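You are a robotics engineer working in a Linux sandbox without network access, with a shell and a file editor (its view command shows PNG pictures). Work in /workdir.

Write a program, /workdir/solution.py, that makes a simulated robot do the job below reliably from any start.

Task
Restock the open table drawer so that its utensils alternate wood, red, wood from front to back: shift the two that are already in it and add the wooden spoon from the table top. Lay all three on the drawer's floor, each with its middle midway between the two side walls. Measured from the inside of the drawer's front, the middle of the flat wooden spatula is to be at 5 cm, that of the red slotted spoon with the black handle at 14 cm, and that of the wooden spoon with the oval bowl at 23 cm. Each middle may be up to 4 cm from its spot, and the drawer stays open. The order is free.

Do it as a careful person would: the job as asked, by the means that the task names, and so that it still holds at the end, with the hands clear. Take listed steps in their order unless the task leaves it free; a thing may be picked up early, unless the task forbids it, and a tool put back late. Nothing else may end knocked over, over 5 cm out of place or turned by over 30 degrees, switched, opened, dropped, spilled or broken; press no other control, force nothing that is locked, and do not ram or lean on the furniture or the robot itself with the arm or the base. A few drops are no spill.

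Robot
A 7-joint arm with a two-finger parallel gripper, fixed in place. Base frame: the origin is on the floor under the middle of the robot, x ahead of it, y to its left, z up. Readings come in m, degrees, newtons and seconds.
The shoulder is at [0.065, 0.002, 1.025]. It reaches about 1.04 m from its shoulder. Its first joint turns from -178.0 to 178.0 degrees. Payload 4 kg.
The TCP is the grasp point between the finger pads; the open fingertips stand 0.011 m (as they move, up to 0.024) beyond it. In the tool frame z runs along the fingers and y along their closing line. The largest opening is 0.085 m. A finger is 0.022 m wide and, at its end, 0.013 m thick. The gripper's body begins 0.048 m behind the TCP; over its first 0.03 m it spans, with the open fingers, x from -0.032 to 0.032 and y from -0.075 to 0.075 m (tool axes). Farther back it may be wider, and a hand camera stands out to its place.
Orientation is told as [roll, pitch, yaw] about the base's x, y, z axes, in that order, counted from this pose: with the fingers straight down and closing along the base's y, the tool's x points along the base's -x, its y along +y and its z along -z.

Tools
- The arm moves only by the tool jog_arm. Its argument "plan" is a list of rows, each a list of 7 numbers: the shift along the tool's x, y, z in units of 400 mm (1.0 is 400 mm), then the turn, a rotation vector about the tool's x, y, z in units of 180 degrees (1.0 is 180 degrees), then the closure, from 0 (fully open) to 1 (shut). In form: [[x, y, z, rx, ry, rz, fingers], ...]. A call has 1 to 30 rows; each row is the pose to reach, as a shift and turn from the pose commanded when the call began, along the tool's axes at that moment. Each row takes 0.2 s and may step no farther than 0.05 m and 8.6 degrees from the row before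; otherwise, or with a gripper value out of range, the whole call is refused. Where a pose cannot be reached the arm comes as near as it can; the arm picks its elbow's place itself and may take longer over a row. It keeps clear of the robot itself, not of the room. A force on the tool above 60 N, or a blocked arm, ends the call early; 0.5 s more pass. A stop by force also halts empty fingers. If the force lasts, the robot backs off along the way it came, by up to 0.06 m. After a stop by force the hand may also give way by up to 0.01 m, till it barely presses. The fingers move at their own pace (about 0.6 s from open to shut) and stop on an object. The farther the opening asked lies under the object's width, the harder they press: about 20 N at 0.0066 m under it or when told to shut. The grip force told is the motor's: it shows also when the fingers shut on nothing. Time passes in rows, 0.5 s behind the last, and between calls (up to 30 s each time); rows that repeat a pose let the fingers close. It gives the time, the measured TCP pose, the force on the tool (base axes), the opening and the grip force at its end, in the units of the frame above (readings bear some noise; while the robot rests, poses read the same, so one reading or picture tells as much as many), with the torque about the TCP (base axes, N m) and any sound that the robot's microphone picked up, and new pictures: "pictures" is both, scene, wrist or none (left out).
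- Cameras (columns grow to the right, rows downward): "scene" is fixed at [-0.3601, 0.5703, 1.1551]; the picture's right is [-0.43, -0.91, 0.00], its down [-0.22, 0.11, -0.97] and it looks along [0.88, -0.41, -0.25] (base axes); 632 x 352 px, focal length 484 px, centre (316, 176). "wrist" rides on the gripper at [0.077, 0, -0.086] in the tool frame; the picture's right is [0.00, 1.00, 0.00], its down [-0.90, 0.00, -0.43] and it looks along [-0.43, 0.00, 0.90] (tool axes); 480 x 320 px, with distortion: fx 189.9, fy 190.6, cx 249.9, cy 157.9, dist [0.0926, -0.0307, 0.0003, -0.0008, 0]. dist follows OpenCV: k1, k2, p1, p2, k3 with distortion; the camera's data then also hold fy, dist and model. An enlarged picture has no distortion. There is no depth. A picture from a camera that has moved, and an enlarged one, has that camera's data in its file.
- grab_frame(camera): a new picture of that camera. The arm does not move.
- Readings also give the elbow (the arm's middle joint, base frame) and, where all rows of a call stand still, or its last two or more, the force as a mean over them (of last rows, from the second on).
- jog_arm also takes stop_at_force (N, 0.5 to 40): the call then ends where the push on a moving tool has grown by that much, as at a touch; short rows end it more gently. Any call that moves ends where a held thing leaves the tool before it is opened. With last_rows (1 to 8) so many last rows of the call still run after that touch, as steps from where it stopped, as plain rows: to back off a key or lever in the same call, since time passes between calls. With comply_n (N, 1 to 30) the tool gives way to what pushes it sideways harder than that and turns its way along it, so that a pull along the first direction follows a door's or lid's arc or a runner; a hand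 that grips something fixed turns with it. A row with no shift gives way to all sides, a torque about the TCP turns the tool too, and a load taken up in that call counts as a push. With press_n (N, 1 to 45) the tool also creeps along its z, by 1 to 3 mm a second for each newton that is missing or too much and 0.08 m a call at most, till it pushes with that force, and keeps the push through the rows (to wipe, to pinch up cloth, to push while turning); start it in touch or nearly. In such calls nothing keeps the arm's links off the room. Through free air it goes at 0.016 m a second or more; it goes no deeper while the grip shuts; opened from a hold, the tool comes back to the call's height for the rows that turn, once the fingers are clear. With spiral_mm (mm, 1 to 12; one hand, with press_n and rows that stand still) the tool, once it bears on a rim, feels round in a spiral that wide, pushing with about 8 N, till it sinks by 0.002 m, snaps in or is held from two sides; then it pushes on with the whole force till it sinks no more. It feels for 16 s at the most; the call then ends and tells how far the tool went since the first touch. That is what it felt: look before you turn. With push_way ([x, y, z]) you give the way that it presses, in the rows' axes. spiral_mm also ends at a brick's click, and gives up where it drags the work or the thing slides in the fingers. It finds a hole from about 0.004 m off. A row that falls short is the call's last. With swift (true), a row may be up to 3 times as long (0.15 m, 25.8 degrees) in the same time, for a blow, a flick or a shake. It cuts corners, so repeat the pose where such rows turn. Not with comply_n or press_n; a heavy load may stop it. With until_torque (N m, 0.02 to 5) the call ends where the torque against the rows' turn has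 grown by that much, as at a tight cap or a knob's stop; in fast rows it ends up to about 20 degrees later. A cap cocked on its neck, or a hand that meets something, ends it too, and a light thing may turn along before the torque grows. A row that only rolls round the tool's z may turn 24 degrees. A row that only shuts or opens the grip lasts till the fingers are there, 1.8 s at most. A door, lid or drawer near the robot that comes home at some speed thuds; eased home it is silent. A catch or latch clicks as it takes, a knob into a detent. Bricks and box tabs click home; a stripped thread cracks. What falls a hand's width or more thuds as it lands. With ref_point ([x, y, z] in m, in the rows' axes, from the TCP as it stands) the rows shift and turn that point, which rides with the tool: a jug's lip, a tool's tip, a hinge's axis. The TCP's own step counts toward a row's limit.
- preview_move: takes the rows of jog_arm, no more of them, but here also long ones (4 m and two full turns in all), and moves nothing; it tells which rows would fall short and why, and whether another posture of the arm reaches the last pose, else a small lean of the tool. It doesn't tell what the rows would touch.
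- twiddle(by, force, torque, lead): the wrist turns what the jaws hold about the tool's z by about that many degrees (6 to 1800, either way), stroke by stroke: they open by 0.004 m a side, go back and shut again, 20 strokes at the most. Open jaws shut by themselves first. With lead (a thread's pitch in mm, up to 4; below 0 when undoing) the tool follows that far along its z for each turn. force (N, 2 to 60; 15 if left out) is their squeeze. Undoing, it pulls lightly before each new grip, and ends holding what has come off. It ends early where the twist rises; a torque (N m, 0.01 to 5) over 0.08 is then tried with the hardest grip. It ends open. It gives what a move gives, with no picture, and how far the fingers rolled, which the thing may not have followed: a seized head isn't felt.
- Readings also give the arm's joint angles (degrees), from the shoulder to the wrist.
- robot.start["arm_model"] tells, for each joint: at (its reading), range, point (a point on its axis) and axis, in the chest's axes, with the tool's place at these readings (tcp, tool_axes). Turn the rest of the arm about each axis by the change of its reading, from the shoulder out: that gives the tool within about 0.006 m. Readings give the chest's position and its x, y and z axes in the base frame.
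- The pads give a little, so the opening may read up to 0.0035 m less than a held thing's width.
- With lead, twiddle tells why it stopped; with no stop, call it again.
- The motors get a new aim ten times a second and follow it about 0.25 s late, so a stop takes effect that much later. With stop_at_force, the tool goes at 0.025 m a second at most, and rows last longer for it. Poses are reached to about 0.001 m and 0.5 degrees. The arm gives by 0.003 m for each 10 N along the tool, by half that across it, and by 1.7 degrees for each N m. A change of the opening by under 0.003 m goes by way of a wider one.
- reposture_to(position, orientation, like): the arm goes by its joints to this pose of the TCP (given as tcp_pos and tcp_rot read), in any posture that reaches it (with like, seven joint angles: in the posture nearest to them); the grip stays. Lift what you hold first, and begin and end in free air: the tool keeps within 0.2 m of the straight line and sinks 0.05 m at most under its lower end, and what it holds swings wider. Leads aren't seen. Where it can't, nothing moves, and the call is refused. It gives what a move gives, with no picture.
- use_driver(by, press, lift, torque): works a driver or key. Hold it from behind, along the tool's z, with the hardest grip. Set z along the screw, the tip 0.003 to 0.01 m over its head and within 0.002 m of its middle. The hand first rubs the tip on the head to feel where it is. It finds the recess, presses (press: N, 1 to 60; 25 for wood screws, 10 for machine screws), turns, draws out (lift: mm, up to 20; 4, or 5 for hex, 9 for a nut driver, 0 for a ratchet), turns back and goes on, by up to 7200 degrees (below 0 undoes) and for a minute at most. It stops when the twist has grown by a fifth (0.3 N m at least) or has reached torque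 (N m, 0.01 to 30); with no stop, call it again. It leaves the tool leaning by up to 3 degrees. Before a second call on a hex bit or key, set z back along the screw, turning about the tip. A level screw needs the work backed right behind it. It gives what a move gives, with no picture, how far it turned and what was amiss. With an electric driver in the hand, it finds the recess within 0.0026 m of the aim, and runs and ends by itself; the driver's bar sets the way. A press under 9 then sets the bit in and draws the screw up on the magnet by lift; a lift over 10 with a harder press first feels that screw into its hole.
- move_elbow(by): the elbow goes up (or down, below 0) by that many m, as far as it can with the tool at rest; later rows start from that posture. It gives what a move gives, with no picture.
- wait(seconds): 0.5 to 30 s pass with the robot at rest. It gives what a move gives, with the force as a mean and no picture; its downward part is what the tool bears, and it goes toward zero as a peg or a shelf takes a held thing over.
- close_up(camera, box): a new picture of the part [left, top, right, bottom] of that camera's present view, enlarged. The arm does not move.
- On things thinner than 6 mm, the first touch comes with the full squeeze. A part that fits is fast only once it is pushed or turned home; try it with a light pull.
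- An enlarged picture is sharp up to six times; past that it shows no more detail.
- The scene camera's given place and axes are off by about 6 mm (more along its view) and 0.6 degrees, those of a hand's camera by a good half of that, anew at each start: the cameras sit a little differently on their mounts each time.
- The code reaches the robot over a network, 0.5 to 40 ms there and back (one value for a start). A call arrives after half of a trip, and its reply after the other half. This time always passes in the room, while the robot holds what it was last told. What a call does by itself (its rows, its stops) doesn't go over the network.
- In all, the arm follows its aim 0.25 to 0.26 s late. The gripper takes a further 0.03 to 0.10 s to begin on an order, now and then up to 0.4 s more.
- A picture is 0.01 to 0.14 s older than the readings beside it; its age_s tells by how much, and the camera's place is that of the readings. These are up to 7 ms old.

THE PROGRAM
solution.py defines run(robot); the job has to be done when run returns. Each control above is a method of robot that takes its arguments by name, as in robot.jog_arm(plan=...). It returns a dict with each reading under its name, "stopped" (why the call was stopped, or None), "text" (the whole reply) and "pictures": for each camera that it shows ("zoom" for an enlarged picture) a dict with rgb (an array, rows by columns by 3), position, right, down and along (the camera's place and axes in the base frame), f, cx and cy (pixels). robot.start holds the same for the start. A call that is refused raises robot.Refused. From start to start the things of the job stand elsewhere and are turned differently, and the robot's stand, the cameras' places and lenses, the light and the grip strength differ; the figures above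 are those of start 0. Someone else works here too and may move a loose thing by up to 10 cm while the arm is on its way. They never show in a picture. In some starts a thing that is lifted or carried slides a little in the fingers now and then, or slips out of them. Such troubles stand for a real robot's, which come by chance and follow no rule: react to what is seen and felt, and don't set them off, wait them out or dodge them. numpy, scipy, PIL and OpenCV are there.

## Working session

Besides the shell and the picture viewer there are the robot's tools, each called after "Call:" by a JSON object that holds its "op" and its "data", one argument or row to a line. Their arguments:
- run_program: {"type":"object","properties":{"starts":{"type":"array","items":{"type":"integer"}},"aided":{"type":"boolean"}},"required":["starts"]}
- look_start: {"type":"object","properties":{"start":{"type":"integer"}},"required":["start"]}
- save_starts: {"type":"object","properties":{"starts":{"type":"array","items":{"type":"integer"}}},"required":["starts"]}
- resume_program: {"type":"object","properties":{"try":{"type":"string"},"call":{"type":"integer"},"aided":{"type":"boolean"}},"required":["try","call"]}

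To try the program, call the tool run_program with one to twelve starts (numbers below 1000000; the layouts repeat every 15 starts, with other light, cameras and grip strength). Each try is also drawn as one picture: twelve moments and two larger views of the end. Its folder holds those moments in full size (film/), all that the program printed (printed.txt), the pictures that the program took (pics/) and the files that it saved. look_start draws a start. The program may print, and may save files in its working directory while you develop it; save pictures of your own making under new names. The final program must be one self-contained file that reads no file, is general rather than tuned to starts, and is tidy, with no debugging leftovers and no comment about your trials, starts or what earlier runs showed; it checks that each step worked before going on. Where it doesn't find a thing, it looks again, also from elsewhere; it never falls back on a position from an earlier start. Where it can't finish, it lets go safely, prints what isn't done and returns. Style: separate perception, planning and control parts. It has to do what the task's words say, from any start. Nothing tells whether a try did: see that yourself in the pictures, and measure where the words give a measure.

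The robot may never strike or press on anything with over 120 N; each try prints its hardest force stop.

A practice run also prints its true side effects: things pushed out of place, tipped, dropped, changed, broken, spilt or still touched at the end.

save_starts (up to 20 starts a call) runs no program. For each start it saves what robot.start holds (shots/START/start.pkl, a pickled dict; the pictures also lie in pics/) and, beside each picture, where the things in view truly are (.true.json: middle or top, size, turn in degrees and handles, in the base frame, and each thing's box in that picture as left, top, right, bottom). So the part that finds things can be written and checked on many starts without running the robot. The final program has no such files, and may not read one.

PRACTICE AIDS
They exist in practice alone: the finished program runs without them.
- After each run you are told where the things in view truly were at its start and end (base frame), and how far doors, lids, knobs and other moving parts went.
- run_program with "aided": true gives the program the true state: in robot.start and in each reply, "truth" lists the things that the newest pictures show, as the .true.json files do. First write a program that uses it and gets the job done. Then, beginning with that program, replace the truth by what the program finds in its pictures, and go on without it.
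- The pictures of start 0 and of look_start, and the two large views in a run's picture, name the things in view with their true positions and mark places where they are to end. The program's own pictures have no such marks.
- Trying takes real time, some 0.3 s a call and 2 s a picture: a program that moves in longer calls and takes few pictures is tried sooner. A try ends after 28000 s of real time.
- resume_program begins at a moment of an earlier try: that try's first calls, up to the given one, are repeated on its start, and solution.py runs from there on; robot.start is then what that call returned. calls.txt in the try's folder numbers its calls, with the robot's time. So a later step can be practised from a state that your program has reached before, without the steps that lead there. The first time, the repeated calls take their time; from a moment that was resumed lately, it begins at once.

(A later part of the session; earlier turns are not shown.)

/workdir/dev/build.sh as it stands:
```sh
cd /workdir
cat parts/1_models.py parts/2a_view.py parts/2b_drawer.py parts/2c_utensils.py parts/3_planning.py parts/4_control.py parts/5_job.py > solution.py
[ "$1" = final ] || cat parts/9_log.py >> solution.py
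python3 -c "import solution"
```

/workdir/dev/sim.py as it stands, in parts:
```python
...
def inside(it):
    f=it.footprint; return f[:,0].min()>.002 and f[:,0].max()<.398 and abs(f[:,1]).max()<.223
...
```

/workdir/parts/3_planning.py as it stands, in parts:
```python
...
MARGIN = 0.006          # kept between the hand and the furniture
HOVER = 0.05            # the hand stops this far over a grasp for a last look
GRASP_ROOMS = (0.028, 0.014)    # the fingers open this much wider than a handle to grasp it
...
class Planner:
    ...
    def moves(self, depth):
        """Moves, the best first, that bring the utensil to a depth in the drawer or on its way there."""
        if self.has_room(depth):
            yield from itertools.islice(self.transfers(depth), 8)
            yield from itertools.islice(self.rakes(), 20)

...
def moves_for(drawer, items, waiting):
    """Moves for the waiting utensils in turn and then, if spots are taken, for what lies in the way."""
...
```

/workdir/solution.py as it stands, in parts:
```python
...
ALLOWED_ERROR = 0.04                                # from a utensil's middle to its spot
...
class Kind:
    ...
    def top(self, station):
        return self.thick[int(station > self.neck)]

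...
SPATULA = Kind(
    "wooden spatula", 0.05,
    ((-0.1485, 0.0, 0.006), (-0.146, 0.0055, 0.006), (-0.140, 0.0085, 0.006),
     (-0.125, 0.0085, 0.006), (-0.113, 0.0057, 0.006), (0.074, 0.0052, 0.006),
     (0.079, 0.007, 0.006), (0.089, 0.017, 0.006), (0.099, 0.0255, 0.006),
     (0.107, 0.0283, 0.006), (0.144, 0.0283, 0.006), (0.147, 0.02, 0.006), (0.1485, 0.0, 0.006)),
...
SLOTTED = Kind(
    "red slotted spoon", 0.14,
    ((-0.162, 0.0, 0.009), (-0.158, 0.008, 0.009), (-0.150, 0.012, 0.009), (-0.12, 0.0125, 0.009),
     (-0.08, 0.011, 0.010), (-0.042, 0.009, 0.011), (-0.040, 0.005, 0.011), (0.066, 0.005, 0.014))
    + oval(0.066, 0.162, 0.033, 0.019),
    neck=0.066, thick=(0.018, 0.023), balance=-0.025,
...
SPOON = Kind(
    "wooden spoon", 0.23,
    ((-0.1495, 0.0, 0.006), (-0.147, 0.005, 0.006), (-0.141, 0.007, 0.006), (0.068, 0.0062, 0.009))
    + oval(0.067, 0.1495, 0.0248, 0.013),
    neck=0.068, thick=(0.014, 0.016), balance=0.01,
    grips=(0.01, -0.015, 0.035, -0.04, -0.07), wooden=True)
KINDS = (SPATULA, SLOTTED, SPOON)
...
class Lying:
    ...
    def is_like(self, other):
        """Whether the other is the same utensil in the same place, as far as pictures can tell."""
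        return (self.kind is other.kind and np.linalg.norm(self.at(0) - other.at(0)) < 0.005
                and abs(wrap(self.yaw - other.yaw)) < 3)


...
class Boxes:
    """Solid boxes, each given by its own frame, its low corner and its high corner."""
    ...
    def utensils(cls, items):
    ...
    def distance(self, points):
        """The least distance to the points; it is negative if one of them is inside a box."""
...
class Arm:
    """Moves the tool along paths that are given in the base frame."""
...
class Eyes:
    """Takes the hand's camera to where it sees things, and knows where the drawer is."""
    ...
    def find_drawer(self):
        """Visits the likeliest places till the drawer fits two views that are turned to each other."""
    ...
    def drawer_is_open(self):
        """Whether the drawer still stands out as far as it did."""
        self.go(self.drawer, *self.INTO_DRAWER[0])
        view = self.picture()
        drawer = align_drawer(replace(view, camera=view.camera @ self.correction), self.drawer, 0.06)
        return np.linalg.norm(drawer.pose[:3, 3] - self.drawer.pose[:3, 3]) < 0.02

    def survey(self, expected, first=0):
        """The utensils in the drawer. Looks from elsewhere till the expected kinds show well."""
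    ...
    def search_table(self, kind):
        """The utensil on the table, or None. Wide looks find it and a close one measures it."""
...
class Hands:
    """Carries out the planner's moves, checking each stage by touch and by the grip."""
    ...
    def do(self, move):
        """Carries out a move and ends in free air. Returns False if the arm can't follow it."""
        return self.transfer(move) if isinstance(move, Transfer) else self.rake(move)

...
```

```bash
cd /workdir && cat parts/4_control.py parts/5_job.py parts/9_drop.py parts/9_log.py
```

```text
# ======================================================================================
# Control
# ======================================================================================

class Setback(Exception):
    """A step went otherwise than planned; the job looks again and plans anew."""


class Arm:
    """Moves the tool along paths that are given in the base frame."""

    TOOL_AT_REST = np.diag([-1.0, 1.0, -1.0])

    def __init__(self, robot):
        self.robot = robot
        self.reading = robot.start
        self.opening = MAX_OPENING      # as last asked for

    @property
    def pose(self):
        axes = Rotation.from_euler("xyz", self.reading["tcp_rot"], degrees=True).as_matrix()
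        return pose_of(self.reading["tcp_pos"], axes @ self.TOOL_AT_REST)

    @property
    def width(self):
        return self.reading["grip_width"]

    def rows(self, poses):
        closure = float(np.clip(1 - self.opening / MAX_OPENING, 0, 1))
        steps = (difference(self.pose, pose) for pose in poses)
        return [[*map(float, shift / 0.4), *map(float, spin / 180), closure] for shift, spin in steps]

    def can_follow(self, path):
        try:
            return "would fall short" not in self.robot.preview_move(plan=self.rows(path))
        except self.robot.Refused:
            return False

    def follow(self, path, pace=0.02, guard=None):
        """Goes along the path at `pace` metres a row. Returns why it stopped early, or None."""
        poses = subdivide([self.pose, *path], pace, 7.0)
        options = {"stop_at_force": guard} if guard else {}
        for first in range(0, len(poses), 25):
            part = poses[first:first + 25]
            try:
                self.reading = self.robot.jog_arm(plan=self.rows(part + part[-1:]), **options)
            except self.robot.Refused as refusal:
                return str(refusal)
            if self.reading["stopped"]:
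                return self.reading["stopped"]
        return None

    def move(self, path, pace=0.02, guard=None):
        """Goes along the path and checks that the tool has arrived."""
        for _ in range(2):
            stopped = self.follow(path, pace, guard)
            if stopped:
                raise Setback(stopped)
            shift, spin = map(np.linalg.norm, difference(self.pose, path[-1]))
            if (shift < 0.002 and spin < 0.8) or shift > 0.02 or spin > 5:
                break
            path = path[-1:]
        if shift > 0.004 or spin > 2:
            raise Setback("the arm fell short of a pose")

    def set_fingers(self, opening):
        self.opening = opening
        self.reading = self.robot.jog_arm(plan=self.rows([self.pose] * 2))

    def swing(self, pose, like):
        """Goes by the joints through free air. Returns whether the robot found a way."""
        angles = Rotation.from_matrix(pose[:3, :3] @ self.TOOL_AT_REST).as_euler("xyz", degrees=True)
        try:
            self.reading = self.robot.reposture_to(
                position=pose[:3, 3].tolist(), orientation=angles.tolist(), like=like.tolist())
        except self.robot.Refused:
            return False
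        return not self.reading["stopped"]

    def travel(self, path, opening=MAX_OPENING):
        """Goes to a path's first pose in a posture from which the arm can follow all of it.

        Returns False, with the tool still in free air, if there is no such posture.
        """
        if self.pose[2, 3] < FREE_Z - 0.02:
            self.move([staging(self.pose)], guard=20.0)
        path = [staging(path[0]), *path]
        for like in itertools.islice(first_postures(path), 2):
            if self.swing(path[0], like) and self.can_follow(path[1:]):
                if opening != self.opening:
                    self.set_fingers(opening)
                self.move(path[1:2])
                return True
        return False


class Eyes:
    """Takes the hand's camera to where it sees things, and knows where the drawer is."""

    # Looks are (eye, target). The first into the drawer reaches under the table's edge.
    OVER_DRAWER = ((0.10, 0.0, 1.25), (0.15, 0.0, FLOOR_Z))
    INTO_DRAWER = (((0.0, 0.0, 1.23), (0.17, 0.0, FLOOR_Z)), ((-0.12, 0.0, 1.18), (0.25, 0.0, FLOOR_Z)),
                   ((0.15, -0.12, 1.2), (0.15, 0.0, FLOOR_Z)), ((0.08, 0.12, 1.2), (0.15, 0.0, FLOOR_Z)))

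    def __init__(self, robot, arm):
        self.robot, self.arm = robot, arm
        pictures = robot.start["pictures"]
        self.first_views = [View.of(pictures["scene"]), View.of(pictures["wrist"], arm.pose, arm.width)]
        self.mount = np.linalg.inv(arm.pose) @ self.first_views[1].camera
        self.correction = np.eye(4)     # of the hand's camera, in its own axes
        self.drawer = None
        self.doubted = None             # a utensil that a look from close by didn't show

    def go(self, drawer, eye, target, crosswise=False):
        """Brings the camera to the eye, or as near as the arm reaches. Returns whether it could.

        The picture's rows run along the drawer's depth if that can be, or else across it.
        """
        into = np.linalg.inv(drawer.pose)
        shoulder, now = transform(into, SHOULDER), (into @ self.arm.pose @ self.mount)[:3, 0]
        rights = sorted(map(heading, range(0, 360, 90)),
                        key=lambda right: ((abs(right[1]) > 0.5) != crosswise, -right @ now))
        for reaches, right in itertools.product(((0, 0.05, 0.1), (0.15, 0.2, 0.3)), rights):
            poses = (viewpoint(self.mount, eye + drawn_in * unit(shoulder - eye), target, right)
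                     for drawn_in in reaches)
            pose = next((pose for pose in poses if within_reach(pose, shoulder, 0.03)), None)
            if pose is not None and self.arm.travel([drawer.pose @ at_height(pose, max(pose[2, 3], FREE_Z))]):
                return True
        return False

    def picture(self):
        """The view of the hand's camera, in the base frame."""
        return View.of(self.robot.grab_frame(camera="wrist")["pictures"]["wrist"], self.arm.pose, self.arm.width)

    def close_up(self, corners):
        """An enlarged view of the region between some points, in the drawer's frame."""
        wide = replace(self.first_views[1], camera=self.arm.pose @ self.mount).seen_from(self.drawer.pose)
        pixels = np.clip(wide.project(np.array(corners)), 0, wide.size)
        reply = self.robot.close_up(camera="wrist", box=[*pixels.min(axis=0).tolist(), *pixels.max(axis=0).tolist()])
        view = View.of(reply["pictures"]["zoom"], self.arm.pose, self.arm.width)
        return view.seen_from(self.drawer.pose, self.correction)

    def find_drawer(self):
        """Visits the likeliest places till the drawer fits two views that are turned to each other."""
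        views, visited = list(self.first_views), []
        for _ in range(8):
            guess = next((guess for guess in guess_drawers(views)
                          if all(np.abs(guess.pose - pose).max() > 0.04 for pose in visited)), None)
            if guess is None:
                break
            visited.append(guess.pose)
            if not self.go(guess, *self.OVER_DRAWER, crosswise=True):
                continue
            views.append(self.picture())
            drawer, _, fit = fit_drawer(views[-1:], align_drawer(views[-1], guess, 0.06))
            if fit > 0.15 and self.go(drawer, *self.INTO_DRAWER[0]):
                views.append(self.picture())
                drawer, correction, fit = fit_drawer(views[-2:], drawer)
                if fit > 0.3:
                    self.drawer, self.correction = drawer, correction
                    return True
        return False

    def drawer_is_open(self):
        """Whether the drawer still stands out as far as it did."""
        self.go(self.drawer, *self.INTO_DRAWER[0])
        view = self.picture()
        drawer = align_drawer(replace(view, camera=view.camera @ self.correction), self.drawer, 0.06)
        return np.linalg.norm(drawer.pose[:3, 3] - self.drawer.pose[:3, 3]) < 0.02

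    def survey(self, expected, first=0):
        """The utensils in the drawer. Looks from elsewhere till the expected kinds show well."""
        views, found = [], {}
        for look in self.INTO_DRAWER[first:] + self.INTO_DRAWER[:first]:
            if self.go(self.drawer, *look):
                views.append(self.close_up([(x, y, FLOOR_Z) for x in (0, DEPTH) for y in (-0.235, 0.235)]))
                found = find_in_drawer(views, self.drawer.edge)
                if all(kind in found and found[kind].seen > 0.55 for kind in expected):
                    break
        return [sighting.item for sighting in found.values()]

    def look_at_table(self, kind, x, y, half_span):
        """The best sighting of a utensil within about `half_span` of a place on the table, or None."""
        z = TABLE_Z[1]
        if not self.go(self.drawer, np.array([min(x - 0.1, self.drawer.edge), y, z + 0.35]), (x, y, z), crosswise=True):
            return None
        view = self.close_up([(x + a, y + b, z) for a in (-0.2, 0.2) for b in (-half_span, half_span)])
        return find_on_table(kind, view, self.drawer.edge)

    def search_table(self, kind):
        """The utensil on the table, or None. Wide looks find it and a close one measures it."""
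        for y in (0.0, -0.3, 0.3):
            glimpse = self.look_at_table(kind, self.drawer.edge + 0.17, y, 0.5)
            sighting = glimpse and self.look_at_table(kind, glimpse.item.x, glimpse.item.y, 0.25)
            if sighting:
                return sighting.item
        return None

    def confirm(self, item):
        """Raises a Setback if the utensil has moved, unless a fresh look has just ruled that out."""
        doubted, self.doubted = self.doubted, None
        if doubted and doubted.is_like(item):
            return
        if not is_still_there(item, self.picture().seen_from(self.drawer.pose, self.correction), self.drawer.edge):
            self.doubted = item
            raise Setback(f"the {item.kind.name} isn't where it was")


class Hands:
    """Carries out the planner's moves, checking each stage by touch and by the grip."""

    GUARD = 8.0     # N: an unforeseen contact ends a move near the furniture
    TOUCH = 3.0     # N: a contact that is sought
    PULL = 12.0     # N: the most that raking or backing out may take

    def __init__(self, arm, eyes):
        self.arm, self.eyes = arm, eyes

    def in_base(self, path):
        return [self.eyes.drawer.pose @ pose for pose in path]

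    @property
    def pose(self):
        return np.linalg.inv(self.eyes.drawer.pose) @ self.arm.pose

    def move(self, path):
        """Goes along a path, slowly and guarded wherever it runs lower than CLEAR_Z."""
        legs = zip([self.pose, *path], path)
        for low, part in itertools.groupby(legs, key=lambda leg: min(leg[0][2, 3], leg[1][2, 3]) < CLEAR_Z):
            self.arm.move(self.in_base(end for _, end in part), 0.015, self.GUARD if low else None)

    def feel_down(self, pose, beyond):
        """Sinks to a pose and `beyond` it, or till it touches. Returns its height over the pose."""
        self.arm.follow(self.in_base([shifted(pose, -beyond * UP)]), 0.005, self.TOUCH)
        return self.pose[2, 3] - pose[2, 3]

    def withdraw(self, path):
        self.arm.follow(self.in_base(path), 0.015, self.PULL)
        self.arm.follow([staging(self.arm.pose)], guard=None if self.pose[2, 3] > CLEAR_Z - 0.01 else self.PULL)

    def do(self, move):
        """Carries out a move and ends in free air. Returns False if the arm can't follow it."""
        return self.transfer(move) if isinstance(move, Transfer) else self.rake(move)

    def transfer(self, plan):
        if not self.arm.travel(self.in_base(plan.path), plan.opening):
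            return False
        try:
            self.move([shifted(plan.contact, HOVER * UP)])
            self.grasp(plan)
            self.move(plan.carry)
            self.check_grip(plan)
            if self.feel_down(plan.place, 0.0) > 0.008:
                raise Setback(f"the {plan.item.kind.name} came down on something")
        except Setback:
            if self.arm.opening == 0 and self.arm.width > 0.003:
                self.feel_down(at_height(self.pose, plan.place[2, 3]), 0.0)
            raise
        finally:
            if self.arm.opening == 0:
                self.arm.set_fingers(min(max(plan.width, self.arm.width) + RELEASE_ROOM, MAX_OPENING))
            self.withdraw([over(self.pose)])
        return True

    def grasp(self, plan):
        """Feels for the support with the open fingers, draws back by what they lengthen, and shuts."""
        sunk = plan.item.z - transform(plan.contact, finger_points(self.arm.opening))[:, 2].min()
        high = self.feel_down(shifted(plan.contact, sunk * UP), BOARD + 0.004)
        if high > 0.005:
            raise Setback("a finger came down on something")
        self.arm.follow(self.in_base([shifted(plan.contact, (high + 0.001) * UP)]), 0.005)
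        self.eyes.confirm(plan.item)
        self.arm.set_fingers(0.0)
        self.check_grip(plan)

    def check_grip(self, plan):
        if not max(0.003, plan.width - 0.008) < self.arm.width < plan.width + 0.006:
            raise Setback(f"the fingers don't hold the {plan.item.kind.name}")

    def rake(self, plan):
        if not self.arm.travel(self.in_base(plan.path), plan.opening):
            return False
        try:
            self.move(plan.way_in[1:])
            high = self.feel_down(plan.contact, 0.003)
            rise = high + 0.002 if high < 0.003 else high - 0.0005      # off the support, or on the utensil
            stopped = self.arm.follow(self.in_base(shifted(pose, rise * UP) for pose in plan.pull), 0.008, self.PULL)
            if stopped:
                raise Setback(stopped)
        finally:
            self.withdraw(plan.way_out(self.pose))
        return True


# ======================================================================================
# The job
# ======================================================================================

class Job:
    """Looks, makes one move and looks again, until all three utensils are seen in place."""

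    MOST_MOVES, MOST_LOOKS = 40, 60

    def __init__(self, robot):
        arm = Arm(robot)
        self.eyes = Eyes(robot, arm)
        self.hands = Hands(arm, self.eyes)
        self.items = []         # the utensils as last seen
        self.moves = []         # all that were begun
        self.inside = {SPATULA, SLOTTED}    # the kinds that should be in the drawer by now
        self.idle = 0           # the looks in a row that led to no move

    def others(self, item):
        return [other for other in self.items if other is not item]

    def is_stacked(self, item):
        return Boxes.utensils(self.others(item)).distance(item.footprint) < -0.004

    def is_settled(self, item):
        """A utensil that has been carried isn't picked up again for a small error."""
        moves = [move for move in self.moves if move.item.kind is item.kind]
        error, skew = (0.033, 20) if moves and isinstance(moves[-1], Transfer) else (0.02, 8)
        return item.error < error and item.skew < skew and not self.is_stacked(item)

    def look(self):
        """The table is searched when the drawer's own two are settled and the spoon isn't there."""
        self.items = self.eyes.survey(self.inside, self.idle)
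        if any(item.kind is SPOON for item in self.items) or not all(map(self.is_settled, self.items)):
            return
        spoon = self.eyes.search_table(SPOON)
        self.items = self.items + [spoon] if spoon else self.eyes.survey(KINDS, self.idle)

    def waiting(self):
        """The utensils that aren't settled; the one moved last comes first, as it may lie on top."""
        last = self.moves[-1].item.kind if self.moves else None
        return sorted((item for item in self.items if not self.is_settled(item)),
                      key=lambda item: item.kind is not last)

    def was_in_vain(self, move):
        """Whether the same move has twice left the utensil where it lies."""
        return sum(old.item.is_like(move.item) and np.abs(old.contact - move.contact).max() < 0.02
                   for old in self.moves) >= 2

    def make_a_move(self):
        """Returns False if there is no move left to try."""
        for move in moves_for(self.eyes.drawer, self.items, self.waiting()):
            if self.was_in_vain(move):
                continue
            self.moves.append(move)
            if self.hands.do(move):
                if isinstance(move, Transfer):
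                    self.inside.add(move.item.kind)
                return True
        return False

    def work(self):
        for _ in range(self.MOST_LOOKS):
            try:
                if self.eyes.drawer is None and not self.eyes.find_drawer():
                    return
                self.look()
                if (len(self.items) == len(KINDS) and not self.waiting()) or len(self.moves) >= self.MOST_MOVES:
                    return
                self.idle = 0 if self.make_a_move() else self.idle + 1
                if self.idle == 3:
                    return
            except Setback as setback:
                print(f"Looking again: {setback}")
                self.items, self.idle = [], 0

    def faults(self):
        """What the last pictures show to be not done."""
        if self.eyes.drawer is None:
            yield "the drawer wasn't found"
            return
        for kind in KINDS:
            item = next((item for item in self.items if item.kind is kind), None)
            if item is None:
                yield f"the {kind.name} wasn't seen in the drawer"
            elif not item.in_drawer:
                yield f"the {kind.name} is still on the table"
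            elif item.error > ALLOWED_ERROR:
                yield f"the {kind.name} is {100 * item.error:.0f} cm from its spot"
            elif self.is_stacked(item):
                yield f"the {kind.name} overlaps another utensil"
        if not self.eyes.drawer_is_open():
            yield "the drawer has moved"


def run(robot):
    job = Job(robot)
    job.work()
    faults = list(job.faults())
    if faults:
        print("Not done: " + "; ".join(faults) + ".")
    else:
        print("Done: " + ", ".join(f"{item.kind.name} {100 * item.error:.1f} cm from its spot" for item in job.items) + ".")


# ---- dev scenario: let go in mid-carry, log the truth ----
_run2=run
def run(robot):
    rng=np.random.default_rng(int(abs(robot.start['pictures']['wrist']['rgb'].astype(int).sum())))
    todo={SPOON:1, SLOTTED:int(rng.random()<.5), SPATULA:int(rng.random()<.5)}
    st={}; g=open('truth.txt','w')
    tr,mv,cu=Hands.transfer,Hands.move,Eyes.close_up
    def transfer(self,plan): st['plan']=plan; return tr(self,plan)
    def move(self,path):
        plan=st.get('plan')
        if plan and path is plan.carry and todo[plan.item.kind]:
            todo[plan.item.kind]-=1
            poses=subdivide([self.pose,*path],.01,5)
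            if not plan.item.in_drawer:
                ok=[i for i,p in enumerate(poses) if p[0,3]<.325 and abs(p[1,3])<.08 and p[2,3]>.9]
            else: ok=range(len(poses)//4,len(poses))
            k=int(rng.choice(ok)); mv(self,poses[:k+1][::-2][::-1])
            print('DROP',plan.item.kind.name,poses[k][:3,3].round(3))
            self.arm.set_fingers(.035); self.arm.opening=0
            self.arm.set_fingers(0.0)
            raise Setback('dropped on purpose')
        return mv(self,path)
    def close_up(self,corners):
        v=cu(self,corners)
        r=self.robot.grab_frame(camera='wrist'); T=r.get('truth') or []
        T=T['things'] if isinstance(T,dict) else T
        into=np.linalg.inv(self.drawer.pose)
        g.write('%.0f truth '%self.arm.reading['time_s']+' '.join('<%s %s %.1f>'%(t['name'][-9:],transform(into,t['centre']).round(3),wrap(t['yaw']-bearing(self.drawer.pose[:3,0]))) for t in T if t['name'] in ('wooden spatula','slotted spoon','wooden spoon'))+'\n'); g.flush()
        return v
    Hands.transfer,Hands.move,Eyes.close_up=transfer,move,close_up
    try: _run2(robot)
    finally: Hands.transfer,Hands.move,Eyes.close_up=tr,mv,cu


# ---- dev logging (not part of the final file) ----
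import pickle, time, traceback
_run=run
def run(robot):
    f=open('dbg.txt','w'); log=[]
    def say(*a): f.write(' '.join(map(str,a))+'\n'); f.flush()
    def fmt(v):
        if isinstance(v,Lying): return f"<{v.kind.name[-9:]} {v.x:.3f} {v.y:.3f} {v.yaw:.1f} z{v.z:.3f}>"
        if isinstance(v,Sighting): return fmt(v.item)+f"c{v.clearness:.2f}/{v.seen:.2f}"
        if isinstance(v,Transfer): return f"Transfer {fmt(v.item)} g{v.contact[:3,2:].T.round(3).tolist()} p{v.place[:3,2:].T.round(3).tolist()}"
        if isinstance(v,Rake): return f"Rake {fmt(v.item)} o{v.opening} {v.pull[0][:3,2:].T.round(3).tolist()} {v.pull[-1][:3,2:].T.round(3).tolist()}"
        if isinstance(v,Drawer): return f"Drawer {v.pose[:2,3].round(4)} {bearing(v.pose[:3,0]):.2f} e{v.edge:.4f} top{transform(v.pose,(.2,0,0)).round(3)}"
        if isinstance(v,dict): return fmt(list(v.values()))
        if isinstance(v,(list,tuple)): return '['+', '.join(map(fmt,v))+']'
        if isinstance(v,np.ndarray): return str((v[:3,3] if v.shape==(4,4) else v).round(4))
        if isinstance(v,float): return '%.4f'%v
        return type(v).__name__ if isinstance(v,(View,Kind,Arm,Hands,Eyes)) else str(v)
    S={}
    def trace(owner,name,args=False,keep=False):
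        fn=owner[name] if isinstance(owner,dict) else getattr(owner,name)
        def w(*a,**k):
            t=time.process_time()
            if name=='__init__': S['arm']=a[2]; S['eyes']=a[0]
            if name=='do': say('do',fmt(a[1]))
            try: r=fn(*a,**k)
            except Setback as e: say(name,'SETBACK',e,S['arm'].reading.get('contact_force'),S['arm'].width); raise
            if keep: log.append(dict(tag=name,args=a,drawer=S['eyes'].drawer,time=S['arm'].reading['time_s']))
            if name!='__init__': say('%.0f'%S['arm'].reading['time_s'],name,fmt(list(a[1:])) if args else '','->',fmt(r),'(%.1fs)'%(time.process_time()-t),*([S['arm'].width] if name=='grasp' else []))
            return r
        saved.append((owner,name,fn))
        if isinstance(owner,dict): owner[name]=w
        else: setattr(owner,name,w)
    saved=[]
    if 1:
        trace(Eyes,'__init__'); G=globals()
        for n in ('fit_drawer','find_in_drawer','find_on_table','is_still_there'): trace(G,n,keep=True)
        trace(Hands,'do'); trace(Hands,'feel_down'); trace(Hands,'grasp'); trace(Arm,'swing',True); trace(Eyes,'go'); trace(Eyes,'drawer_is_open')
    try: _run(robot)
    finally:
        for o,n,fn in saved: o.__setitem__(n,fn) if isinstance(o,dict) else setattr(o,n,fn)
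        def plain(v):
            if isinstance(v,View): return dict(view=v.__dict__)
            if isinstance(v,Lying): return dict(lying=(v.kind.name,v.x,v.y,v.yaw,v.z))
            if isinstance(v,Kind): return dict(kind=v.name)
            if isinstance(v,Drawer): return dict(drawer=(v.pose,v.edge))
            if isinstance(v,(list,tuple)): return [plain(x) for x in v]
            return v
        pickle.dump([{k:plain(v) for k,v in e.items()} for e in log],open('log2.pkl','wb'))
```

```bash
cd /workdir && for s in 90 91 92; do echo "== $s"; cat runs/014_start$s/printed.txt | head -20; grep -E "find_in_drawer|find_on_table|^do |SETBACK|is_still" runs/014_start$s/dbg.txt | cut -c1-210; cat runs/014_start$s/truth.txt | cut -c1-200; done 2>&1 | head -170
```

```text
== 90
DROP red slotted spoon [ 0.159 -0.039  0.813]
Looking again: dropped on purpose
DROP wooden spoon [ 0.218 -0.003  0.936]
Looking again: dropped on purpose
Done: wooden spatula 0.8 cm from its spot, red slotted spoon 2.1 cm from its spot, wooden spoon 0.4 cm from its spot.
20 find_in_drawer  -> [<n spatula 0.134 0.000 -90.4 z0.754>c0.69/1.00, <ted spoon 0.328 -0.005 -115.9 z0.754>c0.66/0.81] (5.4s)
do Transfer <n spatula 0.134 0.000 -90.4 z0.754> g[[0.0, 0.0, -1.0], [0.134, -0.01, 0.778]] p[[-0.342, -0.0, -0.94], [0.066, -0.01, 0.786]]
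43 is_still_there  -> True (0.5s)
68 find_in_drawer  -> [<n spatula 0.057 0.001 -90.5 z0.754>c0.71/1.00, <ted spoon 0.328 -0.005 -116.0 z0.754>c0.68/0.81] (5.0s)
do Rake <ted spoon 0.328 -0.005 -116.0 z0.754> o0.0 [[0.899, -0.0, -0.438], [0.312, -0.045, 0.774]] [[0.574, -0.0, -0.819], [0.223, -0.045, 0.78]]
127 find_in_drawer  -> [<n spatula 0.056 -0.000 -90.4 z0.754>c0.68/1.00, <ted spoon 0.236 0.010 -111.1 z0.754>c0.77/1.00] (5.0s)
do Transfer <ted spoon 0.236 0.010 -111.1 z0.754> g[[0.312, 0.383, -0.87], [0.217, -0.03, 0.783]] p[[-0.0, 0.469, -0.883], [0.14, -0.042, 0.781]]
148 is_still_there  -> True (0.4s)
do SETBACK dropped on purpose [0.6, -0.5, 0.9] 0.0218
172 find_in_drawer  -> [<n spatula 0.057 -0.000 -90.5 z0.754>c0.69/1.00, <ted spoon 0.159 0.005 -95.7 z0.754>c0.76/1.00] (5.4s)
185 find_on_table  -> <den spoon 0.460 -0.258 -89.7 z0.911>c0.85/0.97 (2.9s)
192 find_on_table  -> <den spoon 0.460 -0.262 -89.7 z0.911>c0.93/1.00 (3.1s)
do Rake <den spoon 0.460 -0.262 -89.7 z0.911> o0.055 [[0.574, 0.003, -0.819], [0.48, -0.272, 0.933]] [[0.342, 0.002, -0.94], [0.374, -0.273, 0.933]]
233 find_in_drawer  -> [<n spatula 0.057 0.001 -90.5 z0.754>c0.69/1.00, <ted spoon 0.160 0.005 -95.6 z0.754>c0.76/1.00] (4.7s)
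246 find_on_table  -> <den spoon 0.361 -0.254 -89.7 z0.911>c0.88/0.80 (2.5s)
252 find_on_table  -> <den spoon 0.360 -0.260 -88.3 z0.911>c0.93/1.00 (3.0s)
do Transfer <den spoon 0.360 -0.260 -88.3 z0.911> g[[0.175, -0.254, -0.951], [0.357, -0.264, 0.94]] p[[0.33, -0.259, -0.908], [0.218, -0.003, 0.788]]
270 is_still_there  -> True (0.5s)
do SETBACK dropped on purpose [-0.1, 0.1, 0.2] 0.0245
298 find_in_drawer  -> [<n spatula 0.058 0.001 -90.4 z0.754>c0.68/1.00, <ted spoon 0.160 0.006 -95.8 z0.754>c0.76/1.00, <den spoon 0.233 0.002 -90.1 z0.754>c0.81/1.00] (5.6s)
20 truth <n spatula [ 0.133 -0.     0.759] -90.1> <ted spoon [ 0.327 -0.004  0.765] -115.1> <den spoon [ 0.462 -0.262  0.919] -90.1>
68 truth <n spatula [0.057 0.001 0.759] -90.1> <ted spoon [ 0.327 -0.004  0.765] -115.1> <den spoon [ 0.462 -0.262  0.919] -90.1>
127 truth <n spatula [0.057 0.001 0.759] -90.1> <ted spoon [0.238 0.01  0.765] -111.1> <den spoon [ 0.462 -0.262  0.919] -90.1>
172 truth <n spatula [0.057 0.001 0.759] -90.1> <ted spoon [0.16  0.004 0.765] -95.1> <den spoon [ 0.462 -0.262  0.919] -90.1>
185 truth <n spatula [0.057 0.001 0.759] -90.1> <ted spoon [0.16  0.004 0.765] -95.1> <den spoon [ 0.462 -0.262  0.919] -90.1>
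192 truth <n spatula [0.057 0.001 0.759] -90.1> <ted spoon [0.16  0.004 0.765] -95.1> <den spoon [ 0.462 -0.262  0.919] -90.1>
233 truth <n spatula [0.057 0.001 0.759] -90.1> <ted spoon [0.16  0.004 0.765] -95.1> <den spoon [ 0.362 -0.26   0.919] -89.1>
246 truth <n spatula [0.057 0.001 0.759] -90.1> <ted spoon [0.16  0.004 0.765] -95.1> <den spoon [ 0.362 -0.26   0.919] -89.1>
252 truth <n spatula [0.057 0.001 0.759] -90.1> <ted spoon [0.16  0.004 0.765] -95.1> <den spoon [ 0.362 -0.26   0.919] -89.1>
298 truth <n spatula [0.057 0.001 0.759] -90.1> <ted spoon [0.16  0.004 0.765] -95.1> <den spoon [0.231 0.003 0.761] -90.1>
== 91
Looking again: stopped in row 8: the held thing left the tool; the commanded pose is now the measured one
Looking again: stopped in row 4: the held thing left the tool; the commanded pose is now the measured one
Looking again: stopped in row 4: the held thing left the tool; the commanded pose is now the measured one
Looking again: stopped in row 4: the held thing left the tool; the commanded pose is now the measured one
Done: wooden spatula 0.7 cm from its spot, red slotted spoon 0.5 cm from its spot, wooden spoon 0.2 cm from its spot.
12 find_in_drawer  -> [<n spatula 0.133 -0.001 -90.4 z0.754>c0.71/1.00, <ted spoon 0.267 -0.003 -98.9 z0.754>c0.79/1.00] (5.4s)
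do Transfer <n spatula 0.133 -0.001 -90.4 z0.754> g[[0.0, 0.0, -1.0], [0.133, -0.011, 0.778]] p[[-0.342, -0.0, -0.94], [0.066, -0.01, 0.786]]
39 is_still_there  -> True (0.6s)
do SETBACK stopped in row 8: the held thing left the tool; the commanded pose is now the measured one [-1.2, 0.9, 0.0] 0.0228
58 find_in_drawer  -> [<n spatula 0.119 0.002 -90.1 z0.754>c0.67/1.00, <ted spoon 0.266 -0.001 -99.0 z0.754>c0.76/1.00] (5.0s)
do Transfer <n spatula 0.119 0.002 -90.1 z0.754> g[[0.0, 0.0, -1.0], [0.119, -0.008, 0.778]] p[[-0.342, -0.0, -0.94], [0.066, -0.01, 0.786]]
79 is_still_there  -> True (0.6s)
102 find_in_drawer  -> [<n spatula 0.057 0.002 -90.1 z0.754>c0.70/1.00, <ted spoon 0.267 -0.001 -98.9 z0.754>c0.77/1.00] (5.8s)
do Rake <ted spoon 0.267 -0.001 -98.9 z0.754> o0.055 [[0.707, -0.0, -0.707], [0.298, 0.024, 0.775]] [[0.342, -0.0, -0.94], [0.171, 0.024, 0.776]]
157 find_in_drawer  -> [<n spatula 0.057 0.000 -90.3 z0.754>c0.67/1.00, <ted spoon 0.157 -0.015 -65.1 z0.754>c0.73/1.00] (5.0s)
do Transfer <ted spoon 0.157 -0.015 -65.1 z0.754> g[[0.0, 0.0, -1.0], [0.132, 0.039, 0.778]] p[[0.0, 0.0, -1.0], [0.14, 0.06, 0.778]]
181 is_still_there  -> True (0.6s)
204 find_in_drawer  -> [<n spatula 0.057 0.002 -90.2 z0.754>c0.69/1.00, <ted spoon 0.139 0.005 -90.3 z0.754>c0.77/1.00] (5.4s)
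218 find_on_table  -> <den spoon 0.459 -0.261 -89.6 z0.911>c0.86/0.76 (2.6s)
223 find_on_table  -> <den spoon 0.458 -0.262 -89.7 z0.911>c0.88/1.00 (2.8s)
do Transfer <den spoon 0.458 -0.262 -89.7 z0.911> g[[0.0, 0.0, -1.0], [0.458, -0.272, 0.935]] p[[0.342, 0.0, -0.94], [0.218, -0.01, 0.786]]
239 is_still_there  -> True (0.5s)
do SETBACK stopped in row 4: the held thing left the tool; the commanded pose is now the measured one [-0.3, -0.2, 0.1] 0.025
254 find_in_drawer  -> [<n spatula 0.057 0.002 -90.2 z0.754>c0.70/1.00, <ted spoon 0.139 0.005 -90.3 z0.754>c0.77/1.00] (4.9s)
268 find_on_table  -> <den spoon 0.454 -0.261 -89.3 z0.911>c0.86/0.75 (2.6s)
273 find_on_table  -> <den spoon 0.454 -0.262 -89.7 z0.911>c0.90/1.00 (3.2s)
do Transfer <den spoon 0.454 -0.262 -89.7 z0.911> g[[0.0, 0.0, -1.0], [0.454, -0.272, 0.935]] p[[0.342, 0.0, -0.94], [0.218, -0.01, 0.786]]
289 is_still_there  -> True (0.5s)
do SETBACK stopped in row 4: the held thing left the tool; the commanded pose is now the measured one [-0.5, 0.2, 0.4] 0.0247
304 find_in_drawer  -> [<n spatula 0.057 0.002 -90.2 z0.754>c0.68/1.00, <ted spoon 0.139 0.005 -90.3 z0.754>c0.78/1.00] (5.6s)
316 find_on_table  -> <den spoon 0.451 -0.259 -88.9 z0.911>c0.84/0.91 (2.7s)
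322 find_on_table  -> <den spoon 0.449 -0.262 -88.2 z0.911>c0.93/1.00 (3.5s)
do Transfer <den spoon 0.449 -0.262 -88.2 z0.911> g[[0.0, 0.0, -1.0], [0.45, -0.272, 0.935]] p[[0.342, 0.0, -0.94], [0.218, -0.01, 0.786]]
342 is_still_there  -> True (0.5s)
do SETBACK stopped in row 4: the held thing left the tool; the commanded pose is now the measured one [0.0, -0.5, -0.9] 0.0246
358 find_in_drawer  -> [<n spatula 0.057 0.002 -90.2 z0.754>c0.69/1.00, <ted spoon 0.139 0.005 -90.3 z0.754>c0.76/1.00] (5.7s)
372 find_on_table  -> <den spoon 0.445 -0.250 -87.8 z0.911>c0.85/0.80 (3.1s)
378 find_on_table  -> <den spoon 0.445 -0.259 -88.3 z0.911>c0.88/1.00 (2.8s)
do Transfer <den spoon 0.445 -0.259 -88.3 z0.911> g[[0.0, 0.0, -1.0], [0.446, -0.269, 0.935]] p[[0.342, 0.0, -0.94], [0.218, -0.01, 0.786]]
394 is_still_there  -> True (0.5s)
430 find_in_drawer  -> [<n spatula 0.057 0.002 -90.2 z0.754>c0.67/1.00, <ted spoon 0.139 0.004 -90.3 z0.754>c0.77/1.00, <den spoon 0.228 0.001 -90.3 z0.754>c0.69/1.00] (5.4s)
12 truth <n spatula [ 0.133 -0.     0.759] -90.3> <ted spoon [ 0.27  -0.003  0.765] -98.3> <den spoon [ 0.462 -0.265  0.919] -90.3>
58 truth <n spatula [0.119 0.    0.759] -90.3> <ted spoon [ 0.27  -0.003  0.765] -98.3> <den spoon [ 0.462 -0.265  0.919] -90.3>
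102 truth <n spatula [ 0.058 -0.001  0.759] -90.3> <ted spoon [ 0.27  -0.003  0.765] -98.3> <den spoon [ 0.462 -0.265  0.919] -90.3>
157 truth <n spatula [ 0.058 -0.001  0.759] -90.3> <ted spoon [ 0.159 -0.015  0.765] -65.3> <den spoon [ 0.462 -0.265  0.919] -90.3>
204 truth <n spatula [ 0.058 -0.001  0.759] -90.3> <ted spoon [ 0.14  -0.001  0.765] -89.3> <den spoon [ 0.462 -0.265  0.919] -90.3>
218 truth <n spatula [ 0.058 -0.001  0.759] -90.3> <ted spoon [ 0.14  -0.001  0.765] -89.3> <den spoon [ 0.462 -0.265  0.919] -90.3>
223 truth <n spatula [ 0.058 -0.001  0.759] -90.3> <ted spoon [ 0.14  -0.001  0.765] -89.3> <den spoon [ 0.462 -0.265  0.919] -90.3>
254 truth <n spatula [ 0.058 -0.001  0.759] -90.3> <ted spoon [ 0.14  -0.001  0.765] -89.3> <den spoon [ 0.457 -0.265  0.919] -90.3>
268 truth <n spatula [ 0.058 -0.001  0.759] -90.3> <ted spoon [ 0.14  -0.001  0.765] -89.3> <den spoon [ 0.457 -0.265  0.919] -90.3>
273 truth <n spatula [ 0.058 -0.001  0.759] -90.3> <ted spoon [ 0.14  -0.001  0.765] -89.3> <den spoon [ 0.457 -0.265  0.919] -90.3>
304 truth <n spatula [ 0.058 -0.001  0.759] -90.3> <ted spoon [ 0.14  -0.001  0.765] -89.3> <den spoon [ 0.451 -0.264  0.919] -89.3>
316 truth <n spatula [ 0.058 -0.001  0.759] -90.3> <ted spoon [ 0.14  -0.001  0.765] -89.3> <den spoon [ 0.451 -0.264  0.919] -89.3>
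322 truth <n spatula [ 0.058 -0.001  0.759] -90.3> <ted spoon [ 0.14  -0.001  0.765] -89.3> <den spoon [ 0.451 -0.264  0.919] -89.3>
358 truth <n spatula [ 0.058 -0.001  0.759] -90.3> <ted spoon [ 0.14  -0.001  0.765] -89.3> <den spoon [ 0.45  -0.262  0.919] -88.3>
372 truth <n spatula [ 0.058 -0.001  0.759] -90.3> <ted spoon [ 0.14  -0.001  0.765] -89.3> <den spoon [ 0.45  -0.262  0.919] -88.3>
378 truth <n spatula [ 0.058 -0.001  0.759] -90.3> <ted spoon [ 0.14  -0.001  0.765] -89.3> <den spoon [ 0.45  -0.262  0.919] -88.3>
430 truth <n spatula [ 0.058 -0.001  0.759] -90.3> <ted spoon [ 0.14  -0.001  0.765] -89.3> <den spoon [ 0.229 -0.003  0.761] -90.3>
== 92
Looking again: the wooden spatula isn't where it was
DROP wooden spatula [0.089 0.034 0.804]
Looking again: dropped on purpose
DROP wooden spoon [ 0.278 -0.01   0.98 ]
Looking again: dropped on purpose
Looking again: the wooden spoon isn't where it was
Done: wooden spatula 1.0 cm from its spot, red slotted spoon 0.1 cm from its spot, wooden spoon 0.4 cm from its spot.
18 find_in_drawer  -> [<n spatula 0.133 0.001 -90.2 z0.754>c0.73/1.00, <ted spoon 0.298 0.001 59.3 z0.754>c0.69/0.73] (5.6s)
do Transfer <n spatula 0.133 0.001 -90.2 z0.754> g[[0.0, 0.0, -1.0], [0.133, -0.009, 0.778]] p[[-0.342, -0.0, -0.94], [0.066, -0.01, 0.786]]
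42 is_still_there  -> False (0.5s)
grasp SETBACK the wooden spatula isn't where it was [0.0, 0.0, 0.2] 0.0386
do SETBACK the wooden spatula isn't where it was [-0.3, 0.1, -0.1] 0.0386
56 find_in_drawer  -> [<n spatula 0.089 0.044 -94.7 z0.754>c0.69/1.00, <ted spoon 0.299 0.001 59.4 z0.754>c0.67/0.73] (5.4s)
do Transfer <n spatula 0.089 0.044 -94.7 z0.754> g[[0.0, 0.0, -1.0], [0.089, 0.034, 0.778]] p[[-0.342, -0.0, -0.94], [0.066, -0.01, 0.786]]
79 is_still_there  -> True (0.6s)
do SETBACK dropped on purpose [-0.2, -0.3, 0.5] 0.0228
100 find_in_drawer  -> [<n spatula 0.089 0.043 -94.4 z0.754>c0.65/1.00, <ted spoon 0.298 0.001 59.2 z0.754>c0.68/0.73] (5.1s)
do Transfer <n spatula 0.089 0.043 -94.4 z0.754> g[[0.0, 0.0, -1.0], [0.089, 0.033, 0.778]] p[[-0.342, -0.0, -0.94], [0.066, -0.01, 0.786]]
123 is_still_there  -> True (0.6s)
147 find_in_drawer  -> [<n spatula 0.061 -0.001 -90.0 z0.754>c0.74/1.00, <ted spoon 0.298 0.001 59.3 z0.754>c0.69/0.73] (4.8s)
do Rake <ted spoon 0.298 0.001 59.3 z0.754> o0.0 [[0.866, -0.0, -0.5], [0.298, -0.029, 0.775]] [[0.342, -0.0, -0.94], [0.181, -0.029, 0.78]]
208 find_in_drawer  -> [<n spatula 0.061 -0.004 -90.0 z0.754>c0.73/1.00, <ted spoon 0.211 0.006 30.4 z0.754>c0.71/1.00] (5.3s)
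do Transfer <ted spoon 0.211 0.006 30.4 z0.754> g[[0.0, 0.0, -1.0], [0.159, -0.024, 0.778]] p[[0.0, 0.0, -1.0], [0.14, -0.06, 0.778]]
240 is_still_there  -> True (0.5s)
264 find_in_drawer  -> [<n spatula 0.060 -0.001 -90.0 z0.754>c0.72/1.00, <ted spoon 0.139 0.002 90.2 z0.754>c0.73/1.00] (4.7s)
274 find_on_table  -> <den spoon 0.462 -0.262 -89.5 z0.911>c0.85/0.99 (2.6s)
280 find_on_table  -> <den spoon 0.462 -0.261 -89.7 z0.911>c0.94/1.00 (3.3s)
do Transfer <den spoon 0.462 -0.261 -89.7 z0.911> g[[0.0, 0.0, -1.0], [0.462, -0.271, 0.935]] p[[0.342, 0.0, -0.94], [0.218, -0.01, 0.786]]
302 is_still_there  -> True (0.5s)
do SETBACK dropped on purpose [0.2, 0.2, 0.5] 0.0251
331 find_in_drawer  -> [<n spatula 0.060 -0.001 -90.0 z0.754>c0.72/1.00, <ted spoon 0.139 0.002 90.2 z0.754>c0.73/1.00, <den spoon 0.275 0.036 -90.9 z0.754>c0.78/1.00] (5.7s)
do Rake <den spoon 0.275 0.036 -90.9 z0.754> o0.055 [[0.656, -0.0, -0.755], [0.294, 0.026, 0.776]] [[0.342, -0.0, -0.94], [0.202, 0.026, 0.776]]
383 find_in_drawer  -> [<n spatula 0.061 -0.004 -90.0 z0.754>c0.73/1.00, <ted spoon 0.141 0.000 90.0 z0.754>c0.71/1.00, <den spoon 0.192 0.036 -90.3 z0.754>c0.81/1.00] (6.0s)
do Transfer <den spoon 0.192 0.036 -90.3 z0.754> g[[0.0, 0.0, -1.0], [0.192, 0.026, 0.778]] p[[0.342, 0.0, -0.94], [0.218, -0.01, 0.786]]
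413 is_still_there  -> False (0.7s)
grasp SETBACK the wooden spoon isn't where it was [0.4, 0.9, 0.0] 0.0402
do SETBACK the wooden spoon isn't where it was [0.4, 0.6, 0.0] 0.0403
428 find_in_drawer  -> [<n spatula 0.061 -0.001 -90.0 z0.754>c0.72/1.00, <ted spoon 0.140 -0.000 90.9 z0.754>c0.71/1.00, <den spoon 0.191 0.039 -89.9 z0.754>c0.83/1.00] (5.9s)
do Transfer <den spoon 0.191 0.039 -89.9 z0.754> g[[0.0, 0.0, -1.0], [0.191, 0.029, 0.778]] p[[0.342, 0.0, -0.94], [0.218, -0.01, 0.786]]
475 find_in_drawer  -> [<n spatula 0.060 -0.001 -90.0 z0.754>c0.71/1.00, <ted spoon 0.139 0.000 90.5 z0.754>c0.73/1.00, <den spoon 0.226 -0.000 -89.8 z0.754>c0.81/1.00] (5.5s)
18 truth <n spatula [ 0.132 -0.     0.759] -90.1> <ted spoon [0.301 0.003 0.765] 58.9> <den spoon [ 0.461 -0.263  0.919] -90.1>
56 truth <n spatula [0.088 0.042 0.759] -95.1> <ted spoon [0.301 0.003 0.765] 58.9> <den spoon [ 0.461 -0.263  0.919] -90.1>
100 truth <n spatula [0.088 0.042 0.759] -95.1> <ted spoon [0.301 0.003 0.765] 58.9> <den spoon [ 0.461 -0.263  0.919] -90.1>
147 truth <n spatula [ 0.06  -0.003  0.759] -90.1> <ted spoon [0.301 0.003 0.765] 58.9> <den spoon [ 0.461 -0.263  0.919] -90.1>
208 truth <n spatula [ 0.06  -0.003  0.759] -90.1> <ted spoon [0.209 0.007 0.765] 30.9> <den spoon [ 0.461 -0.263  0.919] -90.1>
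264 truth <n spatula [ 0.06  -0.003  0.759] -90.1> <ted spoon [ 0.139 -0.001  0.765] 90.9> <den spoon [ 0.461 -0.263  0.919] -90.1>
274 truth <n spatula [ 0.06  -0.003  0.759] -90.1> <ted spoon [ 0.139 -0.001  0.765] 90.9> <den spoon [ 0.461 -0.263  0.919] -90.1>
280 truth <n spatula [ 0.06  -0.003  0.759] -90.1> <ted spoon [ 0.139 -0.001  0.765] 90.9> <den spoon [ 0.461 -0.263  0.919] -90.1>
331 truth <n spatula [ 0.06  -0.003  0.759] -90.1> <ted spoon [ 0.139 -0.001  0.765] 90.9> <den spoon [0.274 0.035 0.761] -90.1>
383 truth <n spatula [ 0.06  -0.003  0.759] -90.1> <ted spoon [ 0.139 -0.001  0.765] 90.9> <den spoon [0.19  0.038 0.761] -90.1>
428 truth <n spatula [ 0.06  -0.003  0.759] -90.1> <ted spoon [ 0.139 -0.001  0.765] 90.9> <den spoon [0.19  0.038 0.761] -90.1>
475 truth <n spatula [ 0.06  -0.003  0.759] -90.1> <ted spoon [ 0.139 -0.001  0.765] 90.9> <den spoon [ 0.224 -0.002  0.761] -90.1>
```

```bash
cd /workdir && cp -r parts dev/parts_v2 && cat > parts/5_job.py <<'EOF'


# ======================================================================================
# The job
# ======================================================================================

class Job:
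    """Looks, makes one move and looks again, until all three utensils are seen in place."""

    MOST_LOOKS = 50
    MOST_IDLE_LOOKS = 3

    def __init__(self, robot):
        self.troubles = (Setback, robot.Refused)
        arm = Arm(robot)
        self.eyes = Eyes(robot, arm)
        self.hands = Hands(arm, self.eyes)
        self.items = []                     # the utensils as last seen
        self.moves = []                     # all that were tried
        self.inside = {SPATULA, SLOTTED}    # the kinds that should be in the drawer by now
        self.carried = set()                # the kinds that were last moved by carrying
        self.idle = 0                       # the looks in a row that led to no move

    def is_stacked(self, item):
        others = [other for other in self.items if other is not item]
        return Boxes.utensils(others).distance(item.footprint) < -0.004

    def is_settled(self, item):
        """A utensil that has been carried isn't picked up again for a small error."""
        error, skew = (0.028, 15) if item.kind in self.carried else (0.02, 8)
        return item.error < error and item.skew < skew and not self.is_stacked(item)

    def look(self):
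        """The table is searched when the drawer's own two are settled and the spoon isn't there."""
        self.items = self.eyes.survey(self.inside, self.idle)
        if any(item.kind is SPOON for item in self.items) or not all(map(self.is_settled, self.items)):
            return
        spoon = self.eyes.search_table(SPOON)
        self.items = self.items + [spoon] if spoon else self.eyes.survey(KINDS, self.idle)

    def waiting(self):
        """The utensils that aren't settled; the one moved last comes first, as it may lie on top."""
        last = self.moves[-1].item.kind if self.moves else None
        return sorted((item for item in self.items if not self.is_settled(item)),
                      key=lambda item: item.kind is not last)

    def was_in_vain(self, move):
        """Whether the same move has several times left the utensil where it lies."""
        return sum(old.item.is_like(move.item) and np.abs(old.contact - move.contact).max() < 0.02
                   for old in self.moves) >= 2

    def make_a_move(self):
        """Returns False if there is no move left to try."""
        for move in moves_for(self.eyes.drawer, self.items, self.waiting()):
            if self.was_in_vain(move):
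                continue
            self.moves.append(move)
            self.carried.discard(move.item.kind)
            if self.hands.do(move):
                if isinstance(move, Transfer):
                    self.inside.add(move.item.kind)
                    self.carried.add(move.item.kind)
                return True
        return False

    def work(self):
        for looks_left in reversed(range(self.MOST_LOOKS)):
            try:
                if self.eyes.drawer is None and not self.eyes.find_drawer():
                    return
                self.look()
                if (len(self.items) == len(KINDS) and not self.waiting()) or not looks_left:
                    return
                self.idle = 0 if self.make_a_move() else self.idle + 1
                if self.idle == self.MOST_IDLE_LOOKS:
                    return
            except self.troubles as trouble:
                print(f"Looking again: {trouble}")
                self.items, self.idle = [], 0

    def faults(self):
        """What the last pictures show to be not done."""
        if self.eyes.drawer is None:
            yield "the drawer wasn't found"
            return
        for kind in KINDS:
            item = next((item for item in self.items if item.kind is kind), None)
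            if item is None:
                yield f"the {kind.name} wasn't seen in the drawer"
            elif not item.in_drawer:
                yield f"the {kind.name} is still on the table"
            elif item.error > ALLOWED_ERROR:
                yield f"the {kind.name} is {100 * item.error:.0f} cm from its spot"
            elif self.is_stacked(item):
                yield f"the {kind.name} overlaps another utensil"
        try:
            if not self.eyes.drawer_is_open():
                yield "the drawer has moved"
        except self.troubles as trouble:
            yield f"the drawer couldn't be checked ({trouble})"


def run(robot):
    job = Job(robot)
    job.work()
    faults = list(job.faults())
    if faults:
        print(f"Not done: {'; '.join(faults)}.")
    else:
        errors = (f"{item.kind.name} {100 * item.error:.1f} cm" for item in job.items)
        print(f"Done. Distances from the spots: {', '.join(errors)}.")
EOF
python3 - <<'EOF'
import re
p='/workdir/parts/3_planning.py'; s=open(p).read()
s=s.replace("HOVER = 0.05            # the hand stops this far over a grasp for a last look","HOVER = 0.05            # the hand comes straight down to a grasp from this far over it")
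open(p,'w').write(s)
EOF
sh dev/build.sh final; awk 'length>112{print FILENAME": "FNR": "length}' parts/[1-5]*.py
cat > dev/unused.py <<'EOF'
import ast,re,collections
src=open('/workdir/solution.py').read(); t=ast.parse(src)
names=set()
for n in ast.walk(t):
    if isinstance(n,(ast.FunctionDef,ast.ClassDef)): names.add(n.name)
    if isinstance(n,ast.Name) and isinstance(n.ctx,ast.Store): names.add(n.id)
    if isinstance(n,ast.Attribute) and isinstance(n.ctx,ast.Store): names.add(n.attr)
    if isinstance(n,ast.alias): names.add((n.asname or n.name).split('.')[0])
    if isinstance(n,ast.arg): names.add(n.arg)
used=collections.Counter()
for n in ast.walk(t):
    if isinstance(n,ast.Name) and isinstance(n.ctx,ast.Load): used[n.id]+=1
    if isinstance(n,ast.Attribute) and isinstance(n.ctx,ast.Load): used[n.attr]+=1
print(sorted(x for x in names if not used[x]))
for f in ast.walk(t):
    if isinstance(f,ast.FunctionDef):
        st={n.id for n in ast.walk(f) if isinstance(n,ast.Name) and isinstance(n.ctx,ast.Store)}|{a.arg for a in f.args.args}
        ld={n.id for n in ast.walk(f) if isinstance(n,ast.Name) and isinstance(n.ctx,ast.Load)}
        u=st-ld-{'_','self','cls'}
        if u: print(f.name,u)
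EOF
python3 dev/unused.py
```

```text
parts/2a_view.py: 76: 115
parts/2a_view.py: 117: 113
parts/2c_utensils.py: 116: 113
parts/2c_utensils.py: 134: 115
parts/3_planning.py: 85: 113
parts/3_planning.py: 130: 117
parts/3_planning.py: 133: 114
parts/3_planning.py: 172: 119
parts/3_planning.py: 245: 116
parts/3_planning.py: 264: 118
parts/4_control.py: 135: 113
parts/4_control.py: 141: 117
parts/4_control.py: 187: 120
parts/4_control.py: 206: 115
parts/4_control.py: 289: 117
['_', '__init__', 'run']
```

```bash
cd /workdir && python3 - <<'EOF'
p='/workdir/parts/5_job.py'; s=open(p).read()
old='''        """The table is searched when the drawer's own two are settled and the spoon isn't there."""
        self.items = self.eyes.survey(self.inside, self.idle)
        if any(item.kind is SPOON for item in self.items) or not all(map(self.is_settled, self.items)):
            return
'''
new='''        """The table is searched when the spoon isn't in the drawer and nothing is left to do there."""
        self.items = self.eyes.survey(self.inside, self.idle)
        if any(item.kind is SPOON for item in self.items) or (self.waiting() and not self.idle):
            return
'''
assert old in s
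open(p,'w').write(s.replace(old,new))
EOF
sh dev/build.sh final && wc -l solution.py && tail -15 solution.py
```

```text
1474 solution.py
            if not self.eyes.drawer_is_open():
                yield "the drawer has moved"
        except self.troubles as trouble:
            yield f"the drawer couldn't be checked ({trouble})"


def run(robot):
    job = Job(robot)
    job.work()
    faults = list(job.faults())
    if faults:
        print(f"Not done: {'; '.join(faults)}.")
    else:
        errors = (f"{item.kind.name} {100 * item.error:.1f} cm" for item in job.items)
        print(f"Done. Distances from the spots: {', '.join(errors)}.")
```

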